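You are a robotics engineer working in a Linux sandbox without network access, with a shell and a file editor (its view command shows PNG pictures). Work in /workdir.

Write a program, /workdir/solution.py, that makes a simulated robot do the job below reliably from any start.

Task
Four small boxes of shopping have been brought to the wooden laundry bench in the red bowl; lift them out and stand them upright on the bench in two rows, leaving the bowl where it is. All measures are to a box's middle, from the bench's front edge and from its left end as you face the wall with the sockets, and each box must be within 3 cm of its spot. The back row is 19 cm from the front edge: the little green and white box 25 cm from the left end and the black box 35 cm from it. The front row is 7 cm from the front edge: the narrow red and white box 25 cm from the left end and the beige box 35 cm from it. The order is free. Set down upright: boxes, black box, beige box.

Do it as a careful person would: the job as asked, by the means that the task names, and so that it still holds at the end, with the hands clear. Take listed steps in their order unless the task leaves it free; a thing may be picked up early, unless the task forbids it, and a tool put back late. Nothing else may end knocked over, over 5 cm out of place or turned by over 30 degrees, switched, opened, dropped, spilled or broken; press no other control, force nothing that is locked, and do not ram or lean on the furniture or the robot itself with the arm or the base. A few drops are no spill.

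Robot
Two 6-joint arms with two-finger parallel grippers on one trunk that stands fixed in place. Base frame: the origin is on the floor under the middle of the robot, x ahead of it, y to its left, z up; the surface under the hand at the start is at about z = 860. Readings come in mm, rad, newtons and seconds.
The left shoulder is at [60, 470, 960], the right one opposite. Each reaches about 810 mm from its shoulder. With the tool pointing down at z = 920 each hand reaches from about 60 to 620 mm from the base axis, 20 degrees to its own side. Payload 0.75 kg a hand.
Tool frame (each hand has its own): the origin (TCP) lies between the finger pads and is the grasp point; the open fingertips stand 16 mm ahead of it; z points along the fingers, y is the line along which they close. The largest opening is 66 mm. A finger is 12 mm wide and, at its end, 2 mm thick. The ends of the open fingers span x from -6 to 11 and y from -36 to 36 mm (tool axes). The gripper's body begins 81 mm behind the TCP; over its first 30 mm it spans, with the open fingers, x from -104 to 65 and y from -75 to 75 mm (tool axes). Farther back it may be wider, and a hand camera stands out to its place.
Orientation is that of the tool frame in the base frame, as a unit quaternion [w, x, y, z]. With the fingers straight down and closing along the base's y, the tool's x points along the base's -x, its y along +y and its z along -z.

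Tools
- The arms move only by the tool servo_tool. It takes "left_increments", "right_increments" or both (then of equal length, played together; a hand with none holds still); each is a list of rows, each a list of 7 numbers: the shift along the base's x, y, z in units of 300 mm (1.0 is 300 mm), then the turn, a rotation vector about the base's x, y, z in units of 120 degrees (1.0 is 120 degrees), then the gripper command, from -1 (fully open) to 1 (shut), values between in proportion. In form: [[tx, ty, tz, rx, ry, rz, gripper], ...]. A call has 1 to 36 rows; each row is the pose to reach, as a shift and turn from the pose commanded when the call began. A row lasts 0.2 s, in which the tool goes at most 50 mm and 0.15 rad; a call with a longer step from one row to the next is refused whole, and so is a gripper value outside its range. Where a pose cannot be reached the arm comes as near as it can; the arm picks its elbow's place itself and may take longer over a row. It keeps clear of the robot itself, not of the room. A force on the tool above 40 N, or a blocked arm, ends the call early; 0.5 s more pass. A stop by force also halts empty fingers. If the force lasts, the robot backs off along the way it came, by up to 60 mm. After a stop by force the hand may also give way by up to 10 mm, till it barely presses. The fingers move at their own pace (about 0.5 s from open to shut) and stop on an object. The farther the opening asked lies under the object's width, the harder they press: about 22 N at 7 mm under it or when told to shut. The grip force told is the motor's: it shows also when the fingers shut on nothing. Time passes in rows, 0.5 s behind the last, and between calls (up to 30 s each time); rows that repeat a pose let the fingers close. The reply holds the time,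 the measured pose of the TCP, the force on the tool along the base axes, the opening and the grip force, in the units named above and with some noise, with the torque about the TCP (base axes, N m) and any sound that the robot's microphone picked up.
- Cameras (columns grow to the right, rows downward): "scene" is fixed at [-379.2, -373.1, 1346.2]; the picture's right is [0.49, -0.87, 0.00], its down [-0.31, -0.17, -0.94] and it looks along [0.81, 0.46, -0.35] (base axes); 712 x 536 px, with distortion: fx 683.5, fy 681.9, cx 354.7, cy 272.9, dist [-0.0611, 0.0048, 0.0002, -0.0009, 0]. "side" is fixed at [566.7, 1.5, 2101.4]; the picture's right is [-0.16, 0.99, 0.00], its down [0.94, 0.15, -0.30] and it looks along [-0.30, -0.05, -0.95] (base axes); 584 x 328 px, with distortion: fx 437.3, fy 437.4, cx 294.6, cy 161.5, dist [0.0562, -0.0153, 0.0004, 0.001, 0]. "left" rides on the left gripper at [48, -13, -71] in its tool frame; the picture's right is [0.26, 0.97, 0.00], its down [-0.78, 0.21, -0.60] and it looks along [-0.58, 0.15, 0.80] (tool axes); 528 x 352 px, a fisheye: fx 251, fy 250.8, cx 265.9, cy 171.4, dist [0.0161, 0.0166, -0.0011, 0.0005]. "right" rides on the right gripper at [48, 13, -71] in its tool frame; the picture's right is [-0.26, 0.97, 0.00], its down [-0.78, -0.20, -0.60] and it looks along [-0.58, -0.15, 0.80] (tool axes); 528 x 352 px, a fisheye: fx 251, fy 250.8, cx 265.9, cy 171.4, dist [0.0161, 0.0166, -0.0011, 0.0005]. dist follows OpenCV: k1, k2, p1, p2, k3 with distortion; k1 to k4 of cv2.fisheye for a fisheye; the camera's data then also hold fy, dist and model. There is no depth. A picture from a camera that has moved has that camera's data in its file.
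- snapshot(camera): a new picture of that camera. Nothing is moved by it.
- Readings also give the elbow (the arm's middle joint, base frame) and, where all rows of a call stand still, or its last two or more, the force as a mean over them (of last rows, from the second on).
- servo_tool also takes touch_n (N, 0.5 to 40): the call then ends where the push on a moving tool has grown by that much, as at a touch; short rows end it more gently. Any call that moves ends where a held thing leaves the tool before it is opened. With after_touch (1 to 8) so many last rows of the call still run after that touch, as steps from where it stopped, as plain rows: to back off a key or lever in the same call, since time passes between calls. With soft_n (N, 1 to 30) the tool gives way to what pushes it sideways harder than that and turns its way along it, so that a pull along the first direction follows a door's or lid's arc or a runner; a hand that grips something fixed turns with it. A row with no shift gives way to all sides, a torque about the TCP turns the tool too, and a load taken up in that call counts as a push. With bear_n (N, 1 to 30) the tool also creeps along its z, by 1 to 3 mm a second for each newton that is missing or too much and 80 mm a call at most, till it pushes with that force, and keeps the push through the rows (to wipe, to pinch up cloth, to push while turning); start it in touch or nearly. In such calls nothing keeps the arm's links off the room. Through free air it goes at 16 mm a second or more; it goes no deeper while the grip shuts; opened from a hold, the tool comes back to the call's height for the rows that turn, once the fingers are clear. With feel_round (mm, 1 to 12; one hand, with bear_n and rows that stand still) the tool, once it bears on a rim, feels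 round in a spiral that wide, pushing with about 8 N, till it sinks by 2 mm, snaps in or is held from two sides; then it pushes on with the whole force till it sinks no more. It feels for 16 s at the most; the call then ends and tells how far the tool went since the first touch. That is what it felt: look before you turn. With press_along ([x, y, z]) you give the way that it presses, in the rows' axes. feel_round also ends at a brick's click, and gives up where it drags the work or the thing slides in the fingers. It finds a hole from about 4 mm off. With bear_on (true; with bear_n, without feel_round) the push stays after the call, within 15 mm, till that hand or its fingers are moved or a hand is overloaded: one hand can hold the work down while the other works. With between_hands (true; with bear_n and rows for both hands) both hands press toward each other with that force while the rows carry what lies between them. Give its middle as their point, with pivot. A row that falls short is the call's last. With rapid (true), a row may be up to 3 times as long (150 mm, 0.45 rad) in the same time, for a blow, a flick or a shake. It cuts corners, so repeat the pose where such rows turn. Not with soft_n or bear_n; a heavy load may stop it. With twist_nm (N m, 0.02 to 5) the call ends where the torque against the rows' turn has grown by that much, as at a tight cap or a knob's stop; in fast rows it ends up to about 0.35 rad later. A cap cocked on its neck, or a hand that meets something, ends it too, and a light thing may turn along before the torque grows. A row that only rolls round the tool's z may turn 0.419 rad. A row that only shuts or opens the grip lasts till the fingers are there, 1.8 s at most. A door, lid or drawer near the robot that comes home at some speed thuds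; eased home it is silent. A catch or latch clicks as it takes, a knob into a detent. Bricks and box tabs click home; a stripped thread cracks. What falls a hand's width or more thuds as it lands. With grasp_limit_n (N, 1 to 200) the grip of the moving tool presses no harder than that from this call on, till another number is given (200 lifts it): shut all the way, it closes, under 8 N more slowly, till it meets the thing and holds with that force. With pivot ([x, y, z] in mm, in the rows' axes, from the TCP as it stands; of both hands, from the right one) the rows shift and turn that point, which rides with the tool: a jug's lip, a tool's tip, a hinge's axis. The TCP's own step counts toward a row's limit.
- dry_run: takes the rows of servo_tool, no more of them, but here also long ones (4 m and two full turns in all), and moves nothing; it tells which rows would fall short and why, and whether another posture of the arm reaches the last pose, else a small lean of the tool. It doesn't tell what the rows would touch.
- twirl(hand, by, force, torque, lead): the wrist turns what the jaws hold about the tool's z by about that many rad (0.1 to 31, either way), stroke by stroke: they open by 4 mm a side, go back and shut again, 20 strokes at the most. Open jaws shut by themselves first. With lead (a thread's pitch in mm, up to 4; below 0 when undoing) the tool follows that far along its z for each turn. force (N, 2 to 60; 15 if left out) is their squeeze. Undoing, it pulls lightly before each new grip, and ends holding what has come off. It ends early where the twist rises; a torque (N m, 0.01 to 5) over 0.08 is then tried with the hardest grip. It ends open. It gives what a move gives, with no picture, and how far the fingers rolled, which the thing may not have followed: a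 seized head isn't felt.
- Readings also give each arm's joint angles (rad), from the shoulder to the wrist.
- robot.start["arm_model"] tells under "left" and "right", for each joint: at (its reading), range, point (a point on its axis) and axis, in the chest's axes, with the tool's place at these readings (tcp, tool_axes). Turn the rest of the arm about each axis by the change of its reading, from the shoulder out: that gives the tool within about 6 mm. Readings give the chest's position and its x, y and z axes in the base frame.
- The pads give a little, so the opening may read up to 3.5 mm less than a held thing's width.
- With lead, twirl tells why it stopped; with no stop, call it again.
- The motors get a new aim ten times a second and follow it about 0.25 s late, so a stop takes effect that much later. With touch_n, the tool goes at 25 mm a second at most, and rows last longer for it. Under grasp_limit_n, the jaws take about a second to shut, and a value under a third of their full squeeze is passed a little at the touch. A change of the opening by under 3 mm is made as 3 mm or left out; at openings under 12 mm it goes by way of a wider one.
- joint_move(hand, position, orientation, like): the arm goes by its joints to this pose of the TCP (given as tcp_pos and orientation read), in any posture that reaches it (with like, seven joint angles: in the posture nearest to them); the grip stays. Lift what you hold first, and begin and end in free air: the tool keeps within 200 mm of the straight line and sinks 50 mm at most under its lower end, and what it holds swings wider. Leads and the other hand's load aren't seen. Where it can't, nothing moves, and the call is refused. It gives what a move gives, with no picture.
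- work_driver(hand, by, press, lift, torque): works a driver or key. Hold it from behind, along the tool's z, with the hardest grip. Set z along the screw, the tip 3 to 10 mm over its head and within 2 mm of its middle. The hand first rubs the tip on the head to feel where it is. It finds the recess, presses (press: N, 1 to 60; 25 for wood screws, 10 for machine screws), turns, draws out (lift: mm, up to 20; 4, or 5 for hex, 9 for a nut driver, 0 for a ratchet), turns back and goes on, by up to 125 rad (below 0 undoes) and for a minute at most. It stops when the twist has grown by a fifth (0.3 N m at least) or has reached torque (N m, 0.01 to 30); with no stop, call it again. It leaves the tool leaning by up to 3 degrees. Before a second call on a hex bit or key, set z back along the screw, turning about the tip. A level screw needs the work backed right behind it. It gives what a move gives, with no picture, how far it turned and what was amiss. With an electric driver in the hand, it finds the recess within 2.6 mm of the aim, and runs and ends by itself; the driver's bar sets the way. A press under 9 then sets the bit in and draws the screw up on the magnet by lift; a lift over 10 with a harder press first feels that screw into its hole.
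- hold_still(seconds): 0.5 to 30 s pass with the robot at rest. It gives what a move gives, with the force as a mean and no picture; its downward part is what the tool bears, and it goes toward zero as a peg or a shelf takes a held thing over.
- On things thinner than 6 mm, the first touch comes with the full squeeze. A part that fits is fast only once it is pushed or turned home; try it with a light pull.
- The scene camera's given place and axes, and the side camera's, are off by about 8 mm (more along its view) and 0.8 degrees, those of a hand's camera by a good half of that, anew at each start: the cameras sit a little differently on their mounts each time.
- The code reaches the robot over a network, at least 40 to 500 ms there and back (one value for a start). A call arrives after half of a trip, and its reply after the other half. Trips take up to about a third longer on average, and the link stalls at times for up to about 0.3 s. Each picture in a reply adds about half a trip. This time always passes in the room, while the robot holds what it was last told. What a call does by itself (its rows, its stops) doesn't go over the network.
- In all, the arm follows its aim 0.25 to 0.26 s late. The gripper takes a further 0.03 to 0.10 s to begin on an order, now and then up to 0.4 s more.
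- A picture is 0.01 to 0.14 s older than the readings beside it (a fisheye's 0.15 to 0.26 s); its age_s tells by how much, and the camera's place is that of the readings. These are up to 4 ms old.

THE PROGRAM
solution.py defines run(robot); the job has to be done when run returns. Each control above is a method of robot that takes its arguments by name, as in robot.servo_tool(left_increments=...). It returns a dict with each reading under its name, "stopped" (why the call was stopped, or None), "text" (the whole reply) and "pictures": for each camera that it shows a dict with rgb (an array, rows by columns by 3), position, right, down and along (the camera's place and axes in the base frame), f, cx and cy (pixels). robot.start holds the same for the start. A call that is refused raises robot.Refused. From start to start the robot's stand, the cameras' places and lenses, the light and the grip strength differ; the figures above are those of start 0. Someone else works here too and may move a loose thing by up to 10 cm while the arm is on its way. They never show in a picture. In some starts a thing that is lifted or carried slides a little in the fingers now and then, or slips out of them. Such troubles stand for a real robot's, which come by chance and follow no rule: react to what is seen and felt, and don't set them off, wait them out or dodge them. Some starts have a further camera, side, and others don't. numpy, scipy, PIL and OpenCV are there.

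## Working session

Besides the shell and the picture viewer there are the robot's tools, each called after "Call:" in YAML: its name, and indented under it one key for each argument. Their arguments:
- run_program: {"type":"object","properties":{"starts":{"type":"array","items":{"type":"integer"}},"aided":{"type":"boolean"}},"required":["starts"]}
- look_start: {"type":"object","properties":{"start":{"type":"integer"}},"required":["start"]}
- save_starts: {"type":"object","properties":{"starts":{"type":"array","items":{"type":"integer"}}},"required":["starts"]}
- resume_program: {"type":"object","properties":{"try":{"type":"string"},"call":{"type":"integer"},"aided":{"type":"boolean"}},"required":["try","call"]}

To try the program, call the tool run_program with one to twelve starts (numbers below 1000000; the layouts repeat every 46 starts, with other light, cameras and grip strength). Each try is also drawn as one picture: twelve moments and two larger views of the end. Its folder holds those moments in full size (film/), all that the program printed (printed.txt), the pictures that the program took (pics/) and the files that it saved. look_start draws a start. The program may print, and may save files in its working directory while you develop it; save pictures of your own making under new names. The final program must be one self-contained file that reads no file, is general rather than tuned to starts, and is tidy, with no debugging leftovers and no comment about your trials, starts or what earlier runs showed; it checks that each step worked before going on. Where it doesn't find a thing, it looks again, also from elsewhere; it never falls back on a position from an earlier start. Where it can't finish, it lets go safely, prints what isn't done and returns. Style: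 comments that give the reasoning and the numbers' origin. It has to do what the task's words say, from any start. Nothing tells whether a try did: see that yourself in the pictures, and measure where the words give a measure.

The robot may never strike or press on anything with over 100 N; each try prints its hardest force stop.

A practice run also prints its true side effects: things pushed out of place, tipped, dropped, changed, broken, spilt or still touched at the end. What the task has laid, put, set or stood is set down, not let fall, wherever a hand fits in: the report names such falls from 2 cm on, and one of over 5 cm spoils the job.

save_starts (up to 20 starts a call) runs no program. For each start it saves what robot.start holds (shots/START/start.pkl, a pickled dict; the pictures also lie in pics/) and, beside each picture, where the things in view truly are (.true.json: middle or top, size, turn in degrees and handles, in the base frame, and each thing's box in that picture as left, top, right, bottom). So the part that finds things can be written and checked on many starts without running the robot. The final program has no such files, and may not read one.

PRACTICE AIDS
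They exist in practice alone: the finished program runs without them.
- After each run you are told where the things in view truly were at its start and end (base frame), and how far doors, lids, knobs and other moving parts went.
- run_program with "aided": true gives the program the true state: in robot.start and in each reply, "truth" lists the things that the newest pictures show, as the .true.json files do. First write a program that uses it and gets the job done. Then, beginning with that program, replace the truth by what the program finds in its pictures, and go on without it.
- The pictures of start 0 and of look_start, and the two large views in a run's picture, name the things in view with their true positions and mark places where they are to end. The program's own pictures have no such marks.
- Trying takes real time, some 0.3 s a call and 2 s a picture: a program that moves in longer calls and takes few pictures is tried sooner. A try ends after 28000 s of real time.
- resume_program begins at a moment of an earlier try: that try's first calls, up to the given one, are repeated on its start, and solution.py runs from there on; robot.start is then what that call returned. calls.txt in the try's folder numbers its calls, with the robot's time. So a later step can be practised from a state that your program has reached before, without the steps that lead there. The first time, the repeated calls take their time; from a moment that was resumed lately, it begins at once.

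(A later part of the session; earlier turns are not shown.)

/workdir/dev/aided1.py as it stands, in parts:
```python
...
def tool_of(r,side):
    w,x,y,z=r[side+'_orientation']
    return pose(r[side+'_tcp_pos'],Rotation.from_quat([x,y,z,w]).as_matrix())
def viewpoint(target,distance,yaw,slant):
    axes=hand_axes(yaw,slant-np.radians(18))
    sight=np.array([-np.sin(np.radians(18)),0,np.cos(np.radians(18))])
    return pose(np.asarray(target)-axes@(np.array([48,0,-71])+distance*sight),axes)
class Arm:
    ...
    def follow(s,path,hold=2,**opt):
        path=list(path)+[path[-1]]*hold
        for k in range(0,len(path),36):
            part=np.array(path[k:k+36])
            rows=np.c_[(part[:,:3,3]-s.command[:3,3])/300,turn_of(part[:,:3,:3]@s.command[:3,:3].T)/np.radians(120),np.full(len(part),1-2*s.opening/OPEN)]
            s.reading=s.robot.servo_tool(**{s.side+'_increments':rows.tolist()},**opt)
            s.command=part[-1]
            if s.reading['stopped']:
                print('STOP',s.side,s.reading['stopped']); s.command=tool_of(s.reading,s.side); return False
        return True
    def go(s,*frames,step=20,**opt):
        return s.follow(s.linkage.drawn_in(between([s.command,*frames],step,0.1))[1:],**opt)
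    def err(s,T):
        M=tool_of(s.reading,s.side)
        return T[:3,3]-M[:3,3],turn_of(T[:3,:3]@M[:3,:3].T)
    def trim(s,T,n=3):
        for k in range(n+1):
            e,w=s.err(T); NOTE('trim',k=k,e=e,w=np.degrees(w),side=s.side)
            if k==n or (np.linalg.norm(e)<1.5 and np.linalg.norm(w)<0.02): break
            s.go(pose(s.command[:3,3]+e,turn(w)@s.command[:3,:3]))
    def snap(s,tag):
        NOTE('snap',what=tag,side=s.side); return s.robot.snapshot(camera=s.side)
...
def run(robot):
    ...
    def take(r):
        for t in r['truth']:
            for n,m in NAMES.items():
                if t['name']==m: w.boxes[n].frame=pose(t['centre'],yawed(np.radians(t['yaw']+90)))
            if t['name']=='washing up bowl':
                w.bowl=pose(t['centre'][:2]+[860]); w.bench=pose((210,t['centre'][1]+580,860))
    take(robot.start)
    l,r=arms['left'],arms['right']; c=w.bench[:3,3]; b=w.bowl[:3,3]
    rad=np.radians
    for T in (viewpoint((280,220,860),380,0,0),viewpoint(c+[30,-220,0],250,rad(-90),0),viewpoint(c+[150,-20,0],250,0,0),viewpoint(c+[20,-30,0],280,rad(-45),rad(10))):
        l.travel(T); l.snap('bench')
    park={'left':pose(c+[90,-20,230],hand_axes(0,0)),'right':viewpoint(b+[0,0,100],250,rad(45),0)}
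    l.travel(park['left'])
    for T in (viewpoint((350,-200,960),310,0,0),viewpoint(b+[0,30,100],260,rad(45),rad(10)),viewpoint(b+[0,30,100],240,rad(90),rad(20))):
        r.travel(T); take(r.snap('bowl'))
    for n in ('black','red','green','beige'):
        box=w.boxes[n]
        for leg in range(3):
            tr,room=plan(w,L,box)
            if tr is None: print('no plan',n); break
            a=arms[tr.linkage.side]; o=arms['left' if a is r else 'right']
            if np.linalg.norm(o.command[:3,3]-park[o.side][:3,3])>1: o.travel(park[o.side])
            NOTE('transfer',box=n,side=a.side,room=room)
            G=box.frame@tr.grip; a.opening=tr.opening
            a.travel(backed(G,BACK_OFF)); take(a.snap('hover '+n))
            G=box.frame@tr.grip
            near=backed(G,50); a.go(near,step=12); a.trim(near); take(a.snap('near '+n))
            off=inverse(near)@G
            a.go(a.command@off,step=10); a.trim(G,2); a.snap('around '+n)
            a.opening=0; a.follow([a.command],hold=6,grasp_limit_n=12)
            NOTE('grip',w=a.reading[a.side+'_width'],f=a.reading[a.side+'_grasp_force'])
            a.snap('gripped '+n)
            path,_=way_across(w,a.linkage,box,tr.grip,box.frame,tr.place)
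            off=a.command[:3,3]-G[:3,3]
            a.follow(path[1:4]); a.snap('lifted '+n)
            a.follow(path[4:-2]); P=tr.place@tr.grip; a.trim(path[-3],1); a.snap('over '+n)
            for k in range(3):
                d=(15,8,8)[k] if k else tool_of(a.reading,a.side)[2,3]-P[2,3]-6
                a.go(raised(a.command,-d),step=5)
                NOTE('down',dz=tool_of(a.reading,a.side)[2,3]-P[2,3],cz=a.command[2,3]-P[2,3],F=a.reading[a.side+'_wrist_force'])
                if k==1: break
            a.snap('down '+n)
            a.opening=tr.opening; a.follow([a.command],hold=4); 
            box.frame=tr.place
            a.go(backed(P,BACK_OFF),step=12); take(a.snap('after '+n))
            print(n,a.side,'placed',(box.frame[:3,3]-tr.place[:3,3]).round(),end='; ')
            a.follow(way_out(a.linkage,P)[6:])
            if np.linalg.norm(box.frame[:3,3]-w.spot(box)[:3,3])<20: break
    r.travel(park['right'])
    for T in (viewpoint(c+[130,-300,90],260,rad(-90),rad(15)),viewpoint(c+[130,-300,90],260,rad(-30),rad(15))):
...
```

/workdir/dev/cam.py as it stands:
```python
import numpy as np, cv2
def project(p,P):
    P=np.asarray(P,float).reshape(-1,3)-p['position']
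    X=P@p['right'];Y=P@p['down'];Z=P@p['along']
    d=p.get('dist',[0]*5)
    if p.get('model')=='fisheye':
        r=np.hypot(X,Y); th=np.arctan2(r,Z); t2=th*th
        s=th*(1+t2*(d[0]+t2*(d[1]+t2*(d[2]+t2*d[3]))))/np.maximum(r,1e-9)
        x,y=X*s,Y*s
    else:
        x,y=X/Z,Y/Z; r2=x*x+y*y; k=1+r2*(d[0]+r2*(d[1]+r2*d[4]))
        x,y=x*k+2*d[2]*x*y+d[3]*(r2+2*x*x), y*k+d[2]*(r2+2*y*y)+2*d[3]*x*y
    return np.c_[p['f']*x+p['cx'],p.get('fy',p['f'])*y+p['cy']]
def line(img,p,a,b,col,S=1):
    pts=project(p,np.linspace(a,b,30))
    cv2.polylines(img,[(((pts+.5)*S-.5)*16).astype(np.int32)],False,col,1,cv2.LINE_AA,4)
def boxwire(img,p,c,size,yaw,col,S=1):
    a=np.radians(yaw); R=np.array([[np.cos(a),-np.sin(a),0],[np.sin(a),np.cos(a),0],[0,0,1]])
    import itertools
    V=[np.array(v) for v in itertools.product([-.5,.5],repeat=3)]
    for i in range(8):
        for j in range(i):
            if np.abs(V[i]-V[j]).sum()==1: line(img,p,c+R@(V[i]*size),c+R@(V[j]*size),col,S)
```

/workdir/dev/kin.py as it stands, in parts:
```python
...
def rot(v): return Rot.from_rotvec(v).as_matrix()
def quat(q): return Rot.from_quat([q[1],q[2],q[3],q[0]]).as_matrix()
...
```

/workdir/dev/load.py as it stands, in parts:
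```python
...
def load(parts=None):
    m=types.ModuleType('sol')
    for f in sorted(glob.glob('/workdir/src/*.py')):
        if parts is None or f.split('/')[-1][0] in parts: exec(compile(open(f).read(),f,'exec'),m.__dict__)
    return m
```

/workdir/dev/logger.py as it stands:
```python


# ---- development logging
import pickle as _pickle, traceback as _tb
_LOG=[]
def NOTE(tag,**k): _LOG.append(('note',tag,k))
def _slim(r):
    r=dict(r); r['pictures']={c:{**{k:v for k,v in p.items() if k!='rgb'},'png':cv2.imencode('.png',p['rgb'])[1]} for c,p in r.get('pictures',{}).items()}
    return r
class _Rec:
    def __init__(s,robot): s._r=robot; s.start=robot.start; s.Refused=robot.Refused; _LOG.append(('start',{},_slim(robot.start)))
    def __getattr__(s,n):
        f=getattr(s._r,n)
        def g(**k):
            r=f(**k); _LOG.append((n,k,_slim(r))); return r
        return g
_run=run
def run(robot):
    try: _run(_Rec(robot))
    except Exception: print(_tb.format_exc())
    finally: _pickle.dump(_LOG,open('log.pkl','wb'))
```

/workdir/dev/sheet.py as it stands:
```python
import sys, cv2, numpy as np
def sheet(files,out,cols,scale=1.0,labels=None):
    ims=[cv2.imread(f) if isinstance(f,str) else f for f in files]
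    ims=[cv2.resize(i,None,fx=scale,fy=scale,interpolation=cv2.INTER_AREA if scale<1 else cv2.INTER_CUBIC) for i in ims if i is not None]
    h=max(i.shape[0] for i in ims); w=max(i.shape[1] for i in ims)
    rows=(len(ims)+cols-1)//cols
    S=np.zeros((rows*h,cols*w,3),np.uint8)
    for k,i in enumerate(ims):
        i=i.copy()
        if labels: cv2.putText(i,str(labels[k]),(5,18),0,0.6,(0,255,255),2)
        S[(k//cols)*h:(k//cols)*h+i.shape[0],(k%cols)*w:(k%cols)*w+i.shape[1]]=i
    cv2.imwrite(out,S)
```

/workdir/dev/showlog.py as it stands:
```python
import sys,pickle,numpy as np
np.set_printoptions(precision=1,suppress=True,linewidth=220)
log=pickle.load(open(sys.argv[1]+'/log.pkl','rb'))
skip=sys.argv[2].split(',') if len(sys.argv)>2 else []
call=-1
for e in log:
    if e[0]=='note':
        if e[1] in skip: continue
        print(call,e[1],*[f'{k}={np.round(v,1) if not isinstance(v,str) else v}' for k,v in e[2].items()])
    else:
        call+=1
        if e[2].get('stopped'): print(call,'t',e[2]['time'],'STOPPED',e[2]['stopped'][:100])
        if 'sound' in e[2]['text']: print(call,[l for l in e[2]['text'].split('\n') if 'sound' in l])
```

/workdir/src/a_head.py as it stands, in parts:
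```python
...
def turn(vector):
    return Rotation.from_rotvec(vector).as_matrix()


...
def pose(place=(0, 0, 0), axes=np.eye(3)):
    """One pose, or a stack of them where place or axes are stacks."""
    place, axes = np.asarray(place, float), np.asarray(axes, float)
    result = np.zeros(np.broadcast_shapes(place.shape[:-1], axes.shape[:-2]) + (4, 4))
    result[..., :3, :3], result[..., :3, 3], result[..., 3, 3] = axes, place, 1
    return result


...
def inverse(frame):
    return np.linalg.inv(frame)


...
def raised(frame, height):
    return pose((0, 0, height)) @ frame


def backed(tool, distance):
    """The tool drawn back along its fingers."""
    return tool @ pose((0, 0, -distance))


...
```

```bash
cd /workdir; python3 - <<'E'
import sys,pickle,numpy as np
sys.path.insert(0,'dev')
from kin import *
np.set_printoptions(precision=1,suppress=True,linewidth=220)
log=[e for e in pickle.load(open('runs/004_start1/log.pkl','rb')) if e[0]!='note']
st=log[0][2]; cmd={h:[np.array(st[h+'_tcp_pos']),quat(st[h+'_orientation'])] for h in('left','right')}
for i,(n,k,r) in enumerate(log[:20]):
    if n!='servo_tool': continue
    h='left' if 'left_increments' in k else 'right'
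    row=np.array(k[h+'_increments'][-1]); cmd[h][0]=cmd[h][0]+row[:3]*300; cmd[h][1]=rot(row[3:6]*np.radians(120))@cmd[h][1]
    print(i,h,len(k[h+'_increments']),r['time'],cmd[h][0],np.array(r[h+'_tcp_pos'])-cmd[h][0],np.round(r[h+'_joint angles'],2).tolist(),[l for l in r['text'].split('\n') if not l.startswith(('left_','right_','chest','time'))])
E
```

```text
1 left 8 2.3 [ 303.7  220.  1157.6] [-1.  -0.3  3.4] [0.69, 0.18, 0.0, 1.03, 0.24, 2.16, 0.8] ["left joints allow a turn about the tool's z of: [3.84, -2.094]"]
3 left 21 7.5 [ 240.   186.3 1027.6] [ 0.9 -0.8 -3. ] [1.08, 0.13, 0.0, 1.56, -0.13, 1.76, -0.5] ["left joints allow a turn about the tool's z of: [2.443, -3.491]"]
5 left 22 12.9 [ 383.7  410.  1027.6] [-1.2 -0.4  7.1] [0.15, 0.1, 0.0, 1.57, 0.06, 1.78, 0.15] ["left joints allow a turn about the tool's z of: [3.142, -2.793]"]
7 left 14 16.7 [ 222.2  407.8 1058.8] [0.8 0.1 3.9] [0.4, -0.52, 0.0, 2.05, -0.03, 1.75, -0.38] ["left joints allow a turn about the tool's z of: [2.618, -3.316]"]
9 left 12 20.1 [ 300.  410. 1090.] [-3.9  0.5  3.1] [0.24, -0.38, 0.0, 1.84, 0.01, 1.68, 0.23] ["left joints allow a turn about the tool's z of: [3.142, -2.793]"]
10 right 11 22.2 [ 351.4 -216.  1162.9] [-8.7 39.5 -9.8] [0.73, 0.39, 0.0, 0.71, 0.19, 2.19, 0.83] ['right hand out of reach, approached as far as the arm can: row 7 (row 7: joint 5 at its end (1 is at the shoulder); short by 20.0 mm and 0.035 rad)', "right joints allow a turn about the tool's z of: [2.094, -3.84]"]
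12 right 13 25.8 [ 341.8 -140.3 1123.6] [ -8.8  37.5 -10. ] [0.92, 0.49, 0.0, 0.68, 0.03, 2.03, 0.15] ["right joints allow a turn about the tool's z of: [2.793, -3.142]"]
14 right 13 29.4 [ 360.  -151.6 1116.2] [ -5.5  42.1 -23.5] [0.84, 0.38, 0.0, 0.94, 0.1, 1.78, -0.7] ["right joints allow a turn about the tool's z of: [3.665, -2.269]"]
16 right 11 33.5 [ 405.  -193.  1013.4] [-9.6 38.7 -7.1] [0.5, 0.14, 0.0, 1.73, 0.72, 1.05, -1.38] ["right joints allow a turn about the tool's z of: [4.363, -1.571]"]
18 right 5 35.5 [ 405.  -178.7  993. ] [-8.8 36.6 -7.9] [0.53, 0.19, 0.0, 1.74, 0.75, 0.98, -1.4] ["right joints allow a turn about the tool's z of: [4.363, -1.571]"]
19 right 4 37.0 [ 413.8 -215.3 1000.8] [ -8.9  37.6 -23.4] [0.48, 0.18, 0.0, 1.74, 0.63, 1.04, -1.36] ["right joints allow a turn about the tool's z of: [4.363, -1.571]"]
```

```bash
cd /workdir; python3 - <<'E'
s=open('dev/aided1.py').read()
s=s.replace("""            if s.reading['stopped']:
                print('STOP',s.side,s.reading['stopped']); s.command""","""            if s.reading['stopped'] or 'out of reach' in s.reading['text']:
                print('STOP',s.side,s.reading['stopped'],part[-1][:3,3]); s.command""")
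s=s.replace("viewpoint((350,-200,960),310,0,0),viewpoint(b+[0,30,100],260,rad(45),rad(10))","viewpoint((350,-200,960),290,0,rad(12)),viewpoint(b+[0,30,100],250,rad(45),rad(15))")
s=s.replace("viewpoint(b+[0,0,100],250,rad(45),0)}","viewpoint(b+[0,0,100],240,rad(60),rad(18))}")
s=s.replace("viewpoint((280,220,860),380,0,0)","viewpoint((280,220,860),340,0,rad(5))")
s=s.replace("near=backed(G,50); a.go(near,step=12); a.trim(near); take(a.snap('near '+n))","a.step(backed(G,60)); a.step(backed(G,45)); take(a.snap('near '+n))")
s=s.replace("""            off=inverse(near)@G
            a.go(a.command@off,step=10); a.trim(G,2); a.snap""","""            a.step(backed(G,20)); a.step(G); a.snap""")
s=s.replace("    def snap(s","""    def step(s,T):
        e,w=s.err(T); s.go(pose(s.command[:3,3]+e,turn(w)@s.command[:3,:3]),step=10)
        e,w=s.err(T); NOTE('step',e=e@T[:3,:3],w=np.degrees(w),side=s.side)
    def snap(s""")
s=s.replace("a.trim(path[-3],1); a.snap('over '+n)","a.snap('over '+n); a.step(raised(P,12))")
s=s.replace("""                d=(15,8,8)[k] if k else tool_of(a.reading,a.side)[2,3]-P[2,3]-6
""","""                d=(10,8,8)[k]
""").replace("                if k==1: break\n","")
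open('dev/aided1.py','w').write(s)
E
cat src/a_head.py src/b_arm.py src/c_plan.py dev/aided1.py dev/logger.py > solution.py
```

```text
(no output)
```

Call:
run_program:
  starts: [1,2,3]
  aided: true

```text
start 1: the program ran to its end; ended at 396 s after 218 calls; force stops 4, the hardest at 43 N; side effects: bowl was pushed out of place; bowl was to be left alone; picture: runs/005_start1/film.png
truly, at the start (base frame, mm): laces box middle [315.0, -60.0, 924.0], turned -90.0 degrees; floss box middle [405.0, -60.0, 899.0], turned -90.0 degrees; black dye box middle [405.0, -150.0, 914.0], turned -90.0 degrees; plasters box middle [315.0, -150.0, 914.0], turned -90.0 degrees; washing up bowl middle [360.0, -150.0, 935.0], turned 0.0 degrees; comb middle [520.0, 70.0, 862.0], turned -90.0 degrees; folded glasses middle [570.0, 290.0, 881.0], turned -90.0 degrees; wristwatch middle [620.0, 120.0, 865.0], turned -90.0 degrees; toothbrush middle [620.0, -143.0, 869.0], turned 180.0 degrees; laundry bench left top drawer middle [399.0, 125.0, 659.0], slid to 0.0 (shut 0.0, open 390.0); rechargeable battery middle [580.0, -300.0, 885.0], turned -90.0 degrees; rechargeable battery middle [565.0, -340.0, 885.0], turned -90.0 degrees; ultrasonic cleaner start button middle [712.0, 200.0, 915.0], slid to -0.0 (shut 0.0, open 3.0); sponge middle [643.0, 371.0, 876.0]
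truly, at the end (base frame, mm): laces box middle [246.0, 316.0, 924.0], turned -61.0 degrees; laundry bench top [441.0, -470.0, 860.0], turned -90.0 degrees; floss box middle [418.0, 226.0, 895.0], turned 140.0 degrees; black dye box middle [474.0, 216.0, 910.0], turned -129.0 degrees; plasters box middle [281.0, 241.0, 914.0], turned -88.0 degrees; washing up bowl middle [304.0, 133.0, 935.0], turned -39.0 degrees; mouth guard middle [529.0, -120.0, 865.0], turned -90.0 degrees; folded glasses middle [570.0, 290.0, 881.0], turned -90.0 degrees; rechargeable battery middle [580.0, -300.0, 885.0], turned -90.0 degrees; rechargeable battery middle [565.0, -340.0, 885.0], turned -90.0 degrees; comb middle [528.0, 71.0, 862.0], turned -87.0 degrees; toothbrush middle [620.0, -143.0, 869.0], turned 180.0 degrees; rechargeable battery middle [580.0, -380.0, 885.0], turned -90.0 degrees; wristwatch middle [620.0, 120.0, 865.0], turned -90.0 degrees; ultraviolet steriliser start button middle [707.0, -140.0, 900.0], slid to -0.0 (shut 0.0, open 3.0); sponge middle [643.0, 371.0, 876.0]
truly, parts that move: laundry bench left top drawer slides from 0 (shut) to 390 (open) mm: 0 at the start, 0 to 0 on the way, 0 at the end; ultrasonic cleaner start button slides from 0 (shut) to 3 (open) mm: -0 at the start, -0 to -0 on the way, -0 at the end; bathroom door handle turns from 0 (shut) to 40 (open) degrees: -0 at the start, -0 to -0 on the way, -0 at the end; bathroom door turns from 0 (shut) to 100 (open) degrees: 92 at the start, 92 to 92 on the way, 92 at the end; ultrasonic cleaner lid turns from 0 (shut) to 100 (open) degrees: -0 at the start, -0 to -0 on the way, -0 at the end; ultraviolet steriliser start button slides from 0 (shut) to 3 (open) mm: -0 at the start, -0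 to -0 on the way, -0 at the end; battery charger contact lid turns from 0 (shut) to 160 (open) degrees: -0 at the start, -0 to -0 on the way, -0 at the end; ultraviolet steriliser lid turns from 0 (shut) to 100 (open) degrees: -0 at the start, -0 to -0 on the way, -0 at the end
black right placed [-7.  7.  0.]; black left placed [ 3. -5.  0.]; red right placed [-10.   2.   0.]; red left placed [3. 1. 0.]; green right placed [-13.   9.   0.]; green left placed [ 2. -1.  0.]; STOP left stopped in row 4 (left hand): the force on the tool passed its limit at 40 N (the readings are from after the stop) (hand on the other arm); the commanded pose is now the measured one [ 303.7        -158.84247806  951.80888862]
STOP left stopped in row 4 (left hand): the force on the tool passed its limit at 40 N (the readings are from after the stop) (hand on the other arm); the commanded pose is now the measured one [ 315.  -150.   986.2]
STOP left stopped in row 3 (left hand): the force on the tool passed its limit at 40 N (the readings are from after the stop) (hand on the other arm); the commanded pose is now the measured one [ 295.   65. 1053.]
beige left placed [10. 29.  4.]; STOP left stopped in row 4 (left hand): the force on the tool passed its limit at 43 N (the readings are from after the stop); the commanded pose is now the measured one [279.9        258.9        912.62727273]
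beige left placed [  1. -16.   4.]; STOP left None [ 281.22812687  234.46730126 1016.71460236]
STOP left None [ 281.18250149  235.77384101 1001.77168189]
STOP left None [281.13687612 237.08038076 986.82876141]
STOP left None [281.06083383 239.257947   961.92389396]
STOP left None [281. 241. 942.]
Traceback (most recent call last):
  File "solution.py", line 524, in run
    try: _run(_Rec(robot))
         ~~~~^^^^^^^^^^^^^
  File "solution.py", line 490, in run
    a.follow(path[1:4]); a.snap('lifted '+n)
             ~~~~^^^^^
TypeError: 'NoneType' object is not subscriptable

start 2: the program ran to its end; ended at 327 s after 192 calls; force stops 0; side effects: none; picture: runs/005_start2/film.png
truly, at the start (base frame, mm): laces box middle [315.0, -110.0, 924.0], turned -90.0 degrees; laundry bench top [441.0, -520.0, 860.0], turned -90.0 degrees; floss box middle [405.0, -110.0, 899.0], turned -90.0 degrees; black dye box middle [405.0, -200.0, 914.0], turned -90.0 degrees; plasters box middle [315.0, -200.0, 914.0], turned -90.0 degrees; washing up bowl middle [360.0, -200.0, 935.0], turned 0.0 degrees; comb middle [520.0, 20.0, 862.0], turned -90.0 degrees; rechargeable battery middle [580.0, -350.0, 885.0], turned -90.0 degrees; rechargeable battery middle [565.0, -390.0, 885.0], turned -90.0 degrees; toothbrush middle [620.0, -193.0, 869.0], turned 180.0 degrees; rechargeable battery middle [580.0, -430.0, 885.0], turned -90.0 degrees; folded glasses middle [570.0, 240.0, 881.0], turned -90.0 degrees; ultraviolet steriliser start button middle [707.0, -190.0, 900.0], slid to -0.0 (shut 0.0, open 3.0); wristwatch middle [620.0, 70.0, 865.0], turned -90.0 degrees; laundry bench left top drawer middle [399.0, 75.0, 659.0], slid to 0.0 (shut 0.0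, open 390.0)
truly, at the end (base frame, mm): laces box middle [273.0, 130.0, 920.0], turned -91.0 degrees; laundry bench top [441.0, -520.0, 860.0], turned -90.0 degrees; floss box middle [406.0, 137.0, 895.0], turned 88.0 degrees; black dye box middle [406.0, 29.0, 910.0], turned -90.0 degrees; plasters box middle [294.0, 44.0, 910.0], turned 88.0 degrees; washing up bowl middle [360.0, -200.0, 935.0], turned 0.0 degrees; comb middle [520.0, 20.0, 862.0], turned -90.0 degrees; rechargeable battery middle [580.0, -350.0, 885.0], turned -90.0 degrees; folded glasses middle [570.0, 240.0, 881.0], turned -90.0 degrees; rechargeable battery middle [565.0, -390.0, 885.0], turned -90.0 degrees; toothbrush middle [620.0, -193.0, 869.0], turned 180.0 degrees; wristwatch middle [620.0, 70.0, 865.0], turned -90.0 degrees; rechargeable battery middle [580.0, -430.0, 885.0], turned -90.0 degrees; ultraviolet steriliser start button middle [707.0, -190.0, 900.0], slid to -0.0 (shut 0.0, open 3.0); ultrasonic cleaner start button middle [712.0, 150.0, 915.0], slid to -0.0 (shut 0.0, open 3.0)
truly, parts that move: ultraviolet steriliser start button slides from 0 (shut) to 3 (open) mm: -0 at the start, -0 to -0 on the way, -0 at the end; laundry bench left top drawer slides from 0 (shut) to 390 (open) mm: 0 at the start, 0 to 0 on the way, 0 at the end; bathroom door handle turns from 0 (shut) to 40 (open) degrees: -0 at the start, -0 to -0 on the way, -0 at the end; bathroom door turns from 0 (shut) to 100 (open) degrees: 92 at the start, 92 to 92 on the way, 92 at the end; door latch bolt slides from 0 (shut) to 9 (open) mm: -0 at the start, -0 to -0 on the way, -0 at the end; ultrasonic cleaner start button slides from 0 (shut) to 3 (open) mm: -0 at the start, -0 to -0 on the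 way, -0 at the end
black right placed [-9.  4.  0.]; black left placed [ 6. -1.  0.]; red right placed [-7.  0.  0.]; green right placed [-11.   4.   0.]; green left placed [6. 7. 0.]; beige right placed [-11.   4.   0.]; beige left placed [14. 14.  0.];

start 3: the program ran to its end; ended at 258 s after 147 calls; force stops 1, the hardest at 40 N; side effects: floss box tipped; picture: runs/005_start3/film.png
truly, at the start (base frame, mm): laces box middle [315.0, -160.0, 924.0], turned -90.0 degrees; laundry bench top [441.0, -570.0, 860.0], turned -90.0 degrees; floss box middle [405.0, -160.0, 899.0], turned -90.0 degrees; black dye box middle [405.0, -250.0, 914.0], turned -90.0 degrees; plasters box middle [315.0, -250.0, 914.0], turned -90.0 degrees; washing up bowl middle [360.0, -250.0, 935.0], turned 0.0 degrees; comb middle [520.0, -30.0, 862.0], turned -90.0 degrees; folded glasses middle [570.0, 190.0, 881.0], turned -90.0 degrees; toothbrush middle [620.0, -243.0, 869.0], turned 180.0 degrees; wristwatch middle [620.0, 20.0, 865.0], turned -90.0 degrees; laundry bench left top drawer middle [399.0, 25.0, 659.0], slid to 0.0 (shut 0.0, open 390.0); ultrasonic cleaner start button middle [712.0, 100.0, 915.0], slid to -0.0 (shut 0.0, open 3.0)
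truly, at the end (base frame, mm): laces box middle [280.0, 81.0, 920.0], turned -89.0 degrees; laundry bench top [441.0, -570.0, 860.0], turned -90.0 degrees; floss box middle [338.0, 35.0, 885.0], turned -125.0 degrees; black dye box middle [405.0, -24.0, 910.0], turned -92.0 degrees; plasters box middle [315.0, -250.0, 914.0], turned -90.0 degrees; washing up bowl middle [360.0, -250.0, 935.0], turned 0.0 degrees; comb middle [520.0, -30.0, 862.0], turned -90.0 degrees; folded glasses middle [570.0, 190.0, 881.0], turned -90.0 degrees; wristwatch middle [620.0, 20.0, 865.0], turned -90.0 degrees; toothbrush middle [620.0, -243.0, 869.0], turned 180.0 degrees; laundry bench left top drawer middle [399.0, 25.0, 659.0], slid to 0.0 (shut 0.0, open 390.0); ultrasonic cleaner start button middle [712.0, 100.0, 915.0], slid to -0.0 (shut 0.0, open 3.0); rechargeable battery middle [580.0, -480.0, 885.0], turned -90.0 degrees; sponge middle [643.0, 271.0, 876.0]
truly, parts that move: laundry bench left top drawer slides from 0 (shut) to 390 (open) mm: 0 at the start, 0 to 0 on the way, 0 at the end; ultrasonic cleaner start button slides from 0 (shut) to 3 (open) mm: -0 at the start, -0 to -0 on the way, -0 at the end; bathroom door handle turns from 0 (shut) to 40 (open) degrees: -0 at the start, -0 to -0 on the way, -0 at the end; bathroom door turns from 0 (shut) to 100 (open) degrees: 92 at the start, 92 to 92 on the way, 92 at the end; door latch bolt slides from 0 (shut) to 9 (open) mm: -0 at the start, -0 to -0 on the way, -0 at the end; ultrasonic cleaner lid turns from 0 (shut) to 100 (open) degrees: -0 at the start, -0 to -0 on the way, -0 at the end; ultraviolet steriliser start button slides from 0 (shut) to 3 (open) mm: -0 at the start, -0 to -0 on the way, -0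 at the end; battery charger contact lid turns from 0 (shut) to 160 (open) degrees: -0 at the start, -0 to -0 on the way, -0 at the end
black right placed [0. 2. 0.]; black left placed [ 5. -4.  0.]; red right placed [0. 1. 0.]; green right placed [1. 2. 0.]; STOP left stopped in row 4 (left hand): the force on the tool passed its limit at 40 N (the readings are from after the stop); the commanded pose is now the measured one [326.26929279  13.41462791 886.72320191]
green left placed [-47. -65. -10.]; STOP left None [338.  35. 983.]
STOP left None [338.  35. 968.]
STOP left None [338.  35. 953.]
STOP left None [338.  35. 928.]
STOP left None [338.  35. 908.]
Traceback (most recent call last):
  File "solution.py", line 524, in run
    try: _run(_Rec(robot))
         ~~~~^^^^^^^^^^^^^
  File "solution.py", line 490, in run
    a.follow(path[1:4]); a.snap('lifted '+n)
    ~~~~~~~~^^^^^^^^^^^
  File "solution.py", line 431, in follow
    s.reading=s.robot.servo_tool(**{s.side+'_increments':rows.tolist()},**opt)
              ~~~~~~~~~~~~~~~~~~^^^^^^^^^^^^^^^^^^^^^^^^^^^^^^^^^^^^^^^^^^^^^^
  File "solution.py", line 520, in g
    r=f(**k); _LOG.append((n,k,_slim(r))); return r
Refused: row 1 steps farther than a row can; nothing moved
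```

```bash
cd /workdir; cat > dev/lg.py <<'E'
import sys,pickle,numpy as np,cv2
sys.path.insert(0,'/workdir/dev')
from sheet import sheet
np.set_printoptions(precision=1,suppress=True,linewidth=220)
def read(run): return pickle.load(open(f'/workdir/runs/{run}/log.pkl','rb'))
def snaps(run):
    out=[];tag='';last=None;call=-1
    for e in read(run):
        if e[0]=='note':
            if e[1]=='snap': tag=e[2]['what']
            continue
        call+=1
        if e[0]=='snapshot':
            c=e[1]['camera']; p=dict(e[2]['pictures'][c]); p['rgb']=cv2.imdecode(p.pop('png'),1)
            out.append(dict(tag=tag,side=c,pic=p,reading=last,truth=e[2].get('truth'),call=call)); tag=''
        elif 'left_tcp_pos' in e[2]: last=e[2]
    return out
if __name__=='__main__':
    S=snaps(sys.argv[1]); a,b=int(sys.argv[2]),int(sys.argv[3]); sc=float(sys.argv[4]) if len(sys.argv)>4 else .7
    sheet([s['pic']['rgb'][...,::-1] for s in S[a:b]],'/workdir/view/a.png',int(1900//(528*sc)),sc,[f"{a+k} {s['side'][0]} {s['tag']}" for k,s in enumerate(S[a:b])])
E
python3 dev/showlog.py runs/005_start3 snap | grep -A22 "transfer box=green side=left" | head -14;  python3 dev/showlog.py runs/005_start2 snap | head -34; python3 dev/lg.py 005_start3 31 47 0.7
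```

```text
113 transfer box=green side=left room=20.1
116 step e=[-1.9 -0.4  0.2] w=[ 0.2 -0.  -0. ] side=left
117 step e=[ 0.2  0.1 -3. ] w=[-0.  -0.1 -0. ] side=left
119 step e=[ 0.   2.8 18.3] w=[2.  0.8 0.3] side=left
120 t 214.3 STOPPED stopped in row 4 (left hand): the force on the tool passed its limit at 40 N (the readings are from 
120 step e=[-0.8  6.8 38.5] w=[3.6 1.  0.5] side=left
122 grip w=12.9 f=11.3
128 step e=[-0.2 -0.9 -2.9] w=[-0.5 -0.1  0.1] side=left
129 down dz=3.1 cz=10.3 F=[ 14.1 -14.8   1.6]
130 down dz=-2.9 cz=2.3 F=[ 11.7 -14.2   1.1]
131 down dz=-8.0 cz=-5.7 F=[  9.3 -10.6   2.6]
136 transfer box=green side=left room=6.9
139 step e=[ 3.4 17.  89.4] w=[-0.8 -2.3 25.7] side=left
140 step e=[ 2.8 17.3 94.9] w=[-1.6 -2.8 25.4] side=left
15 transfer box=black side=right room=22.0
18 step e=[-1.8  0.9 -3.6] w=[ 0.1 -0.7  0.1] side=right
19 step e=[ 0.3 -0.4  1.8] w=[-0.1  0.4  0.1] side=right
21 step e=[ 1.8 -2.7 11.5] w=[-0.7  1.7 -0.3] side=right
22 step e=[-0.4  0.9 -0.2] w=[ 0.2 -0.1  0.1] side=right
24 grip w=49.2 f=9.5
31 step e=[ -4.3  -0.5 -10. ] w=[ 0.8 -0.8 -0.3] side=right
32 down dz=-3.0 cz=13.0 F=[ 7.6 17.1  1.3]
33 down dz=-3.5 cz=5.0 F=[ 8.  18.3  5.7]
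34 down dz=-4.6 cz=-3.0 F=[ 5.2 12.6  6.1]
40 transfer box=black side=left room=22.0
43 step e=[-0.   1.2 -0.6] w=[ 0.1 -0.2  0. ] side=left
44 step e=[ 0.7 -0.5  0.2] w=[ 0.  -0.1 -0.2] side=left
46 step e=[-2.  -0.1  0.1] w=[0.2 0.1 0.3] side=left
47 step e=[ 0.7  0.5 -0.6] w=[-0.2  0.   0.2] side=left
49 grip w=49.2 f=10.0
55 step e=[-0.9 -2.3  0.2] w=[0.1 0.  0. ] side=left
56 down dz=2.7 cz=-0.4 F=[ 2.1 -2.7  5.4]
57 down dz=-0.9 cz=-8.4 F=[ 4.8 -3.8 11.1]
58 down dz=-4.7 cz=-16.4 F=[ 8.8 -8.2 14.2]
64 transfer box=red side=right room=22.0
67 step e=[0.5 0.6 4.1] w=[-0.6  0.4  0.4] side=right
68 step e=[0.8 0.5 2.5] w=[-0.2  0.4 -0. ] side=right
70 step e=[-0.5 -0.3  0.2] w=[ 0.3 -0.2 -0. ] side=right
71 step e=[ 0.7 -0.3 -0.2] w=[ 0.   0.3 -0.2] side=right
73 grip w=49.4 f=9.9
80 step e=[-6.1  0.4 -7.5] w=[ 0.8 -0.3 -0. ] side=right
81 down dz=-2.3 cz=6.0 F=[ 9.3 18.9  7.8]
82 down dz=-3.1 cz=-2.0 F=[0.2 3.8 3.9]
83 down dz=-3.8 cz=-10.0 F=[ 6.3 15.8 11.9]
88 transfer box=green side=right room=16.1
91 step e=[-1.4  0.8 -3.6] w=[ 0.  -0.3 -0.2] side=right
92 step e=[1.1 0.5 5. ] w=[-0.4  0.6  0.3] side=right
94 step e=[ 2.7 -0.8 14.1] w=[-0.8  1.5  0.1] side=right
```

View /workdir/view/a.png

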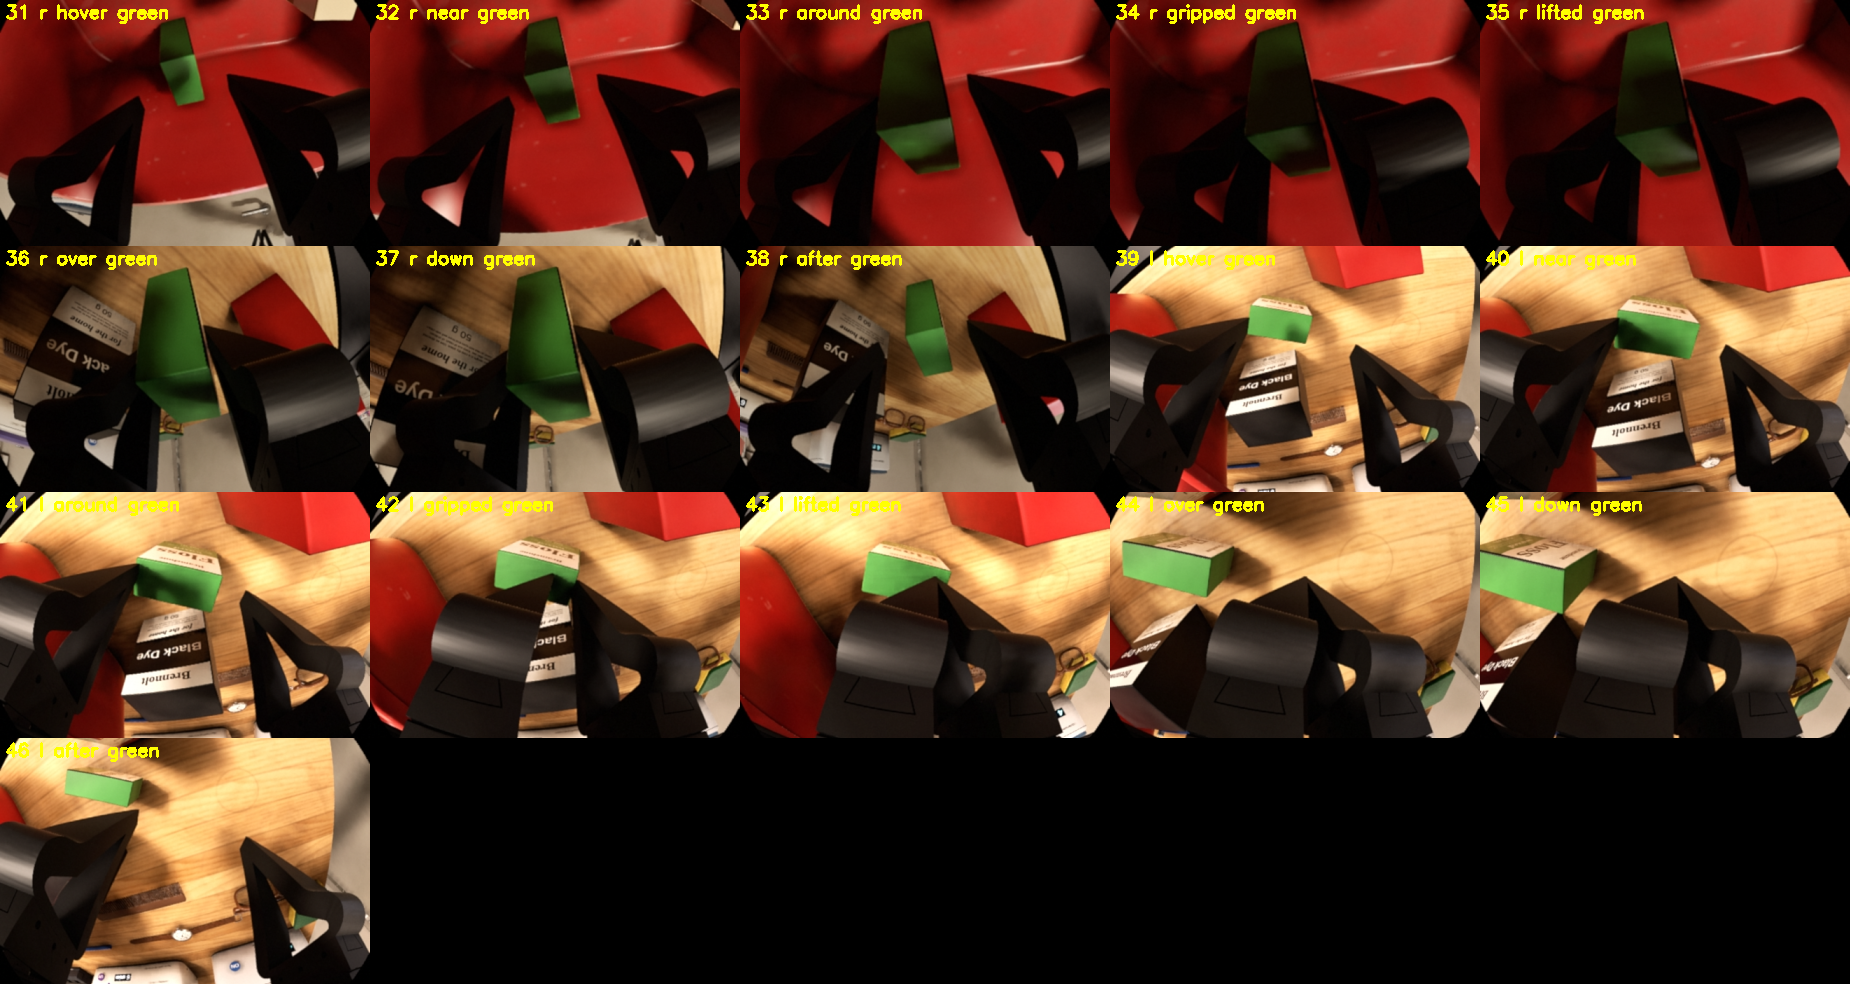

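```bash
cd /workdir; python3 - <<'E'
import sys
sys.path.insert(0,'dev')
from lg import *
S=snaps('005_start3')
out=[]
for k in (1,44):
    im=S[k]['pic']['rgb'][...,::-1]; print(S[k]['reading']['left_width'])
    im=cv2.resize((255*(im/255.)**0.5).astype(np.uint8),None,fx=1.8,fy=1.8,interpolation=cv2.INTER_CUBIC)
    for v in range(0,528,50):
        cv2.line(im,(int(v*1.8),0),(int(v*1.8),640),(0,255,0),1); cv2.putText(im,str(v),(int(v*1.8),12),0,.45,(255,0,0),1)
        cv2.line(im,(0,int(v*1.8)),(960,int(v*1.8)),(0,255,0),1); cv2.putText(im,str(v),(0,int(v*1.8)),0,.45,(255,0,0),1)
    out.append(im)
sheet(out,'view/a.png',2,1)
E
```

```text
66.0
0.0
```

View /workdir/view/a.png

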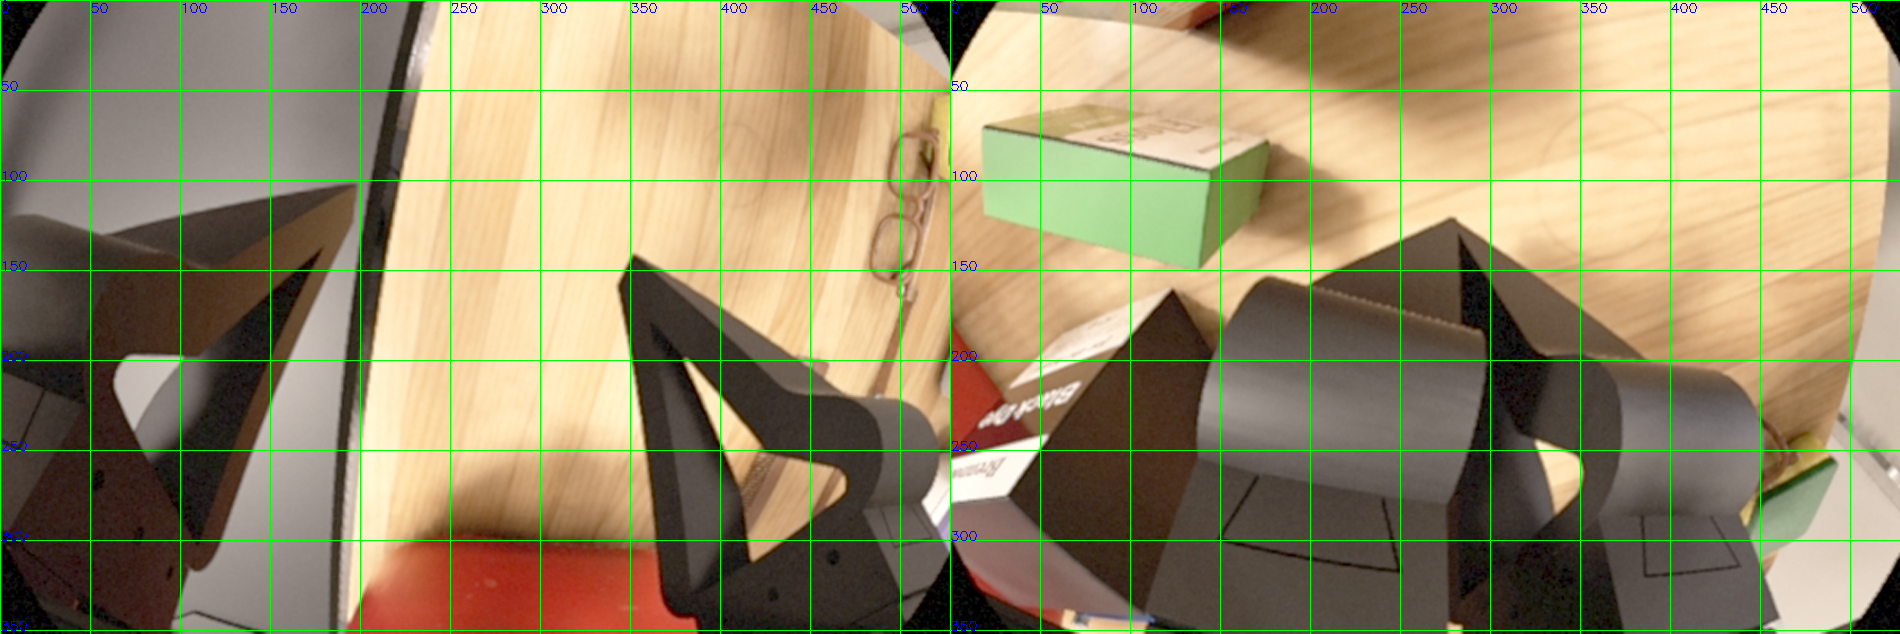

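```bash
cd /workdir; cat > dev/tri.py <<'E'
import sys
sys.path.insert(0,'dev')
from lg import *
from cam import project
from scipy.optimize import least_squares
ax=dict(right=np.array([.2565,.9665,0]),along=np.array([-.5765,.153,.8025])); ax['down']=np.cross(ax['along'],ax['right'])
def pr(P,c): return project(dict(ax,position=c,f=251,fy=250.8,cx=265.9,cy=171.4,dist=[0.0161,0.0166,-0.0011,0.0005],model='fisheye'),P)[0]
obs={'T1':[(66,-1,198,102),(66,1,352,142),(0,1,279,121)],'T2':[(66,-1,197,119),(66,1,343,159)],'B':[(66,-1,118,314),(66,1,369,337)],
'Kin':[(0,-1,296,183),(0,1,345,198),(66,1,470,219),(66,-1,110,148)],'Kout':[(0,-1,175,154),(0,1,430,206),(66,1,505,224),(66,-1,18,119)],'Lin':[(0,-1,277,279),(0,1,360,286),(66,1,480,283),(66,-1,46,224)],'Lout':[(0,-1,138,256),(0,1,447,287),(66,1,510,280)],
'Hole':[(66,-1,179,138),(66,1,361,178)]}
def res(v):
    c=np.array([48,v[0],-71]); r=[]
    for k,(n,o) in enumerate(obs.items()):
        P=v[1+3*k:4+3*k]
        for w,s,u,vv in o: r+=list(pr([P[0],s*(P[1]+w/2),P[2]],c)-[u,vv])
    return r
v=least_squares(res,[-13]+[5,0,16,-5,0,16,-20,0,-50,20,5,-50,20,25,-50,20,5,-60,20,25,-60,0,0,0]).x
print(v[0],np.abs(res(v)).max())
for k,n in enumerate(obs): print(n,v[1+3*k:4+3*k])
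E
python3 dev/tri.py
```

```text
-16.18217846715315 8.789758937306715
T1 [ 8.1 -0.1 20. ]
T2 [-0.4 -0.4 20.2]
B [-26.6   6.9 -49.8]
Kin [ 24.2   4.4 -40.1]
Kout [ 25.8  24.3 -40.4]
Lin [ 18.9   7.  -54.3]
Lout [ 18.9  25.6 -54.7]
Hole [1.  2.1 3.2]
```

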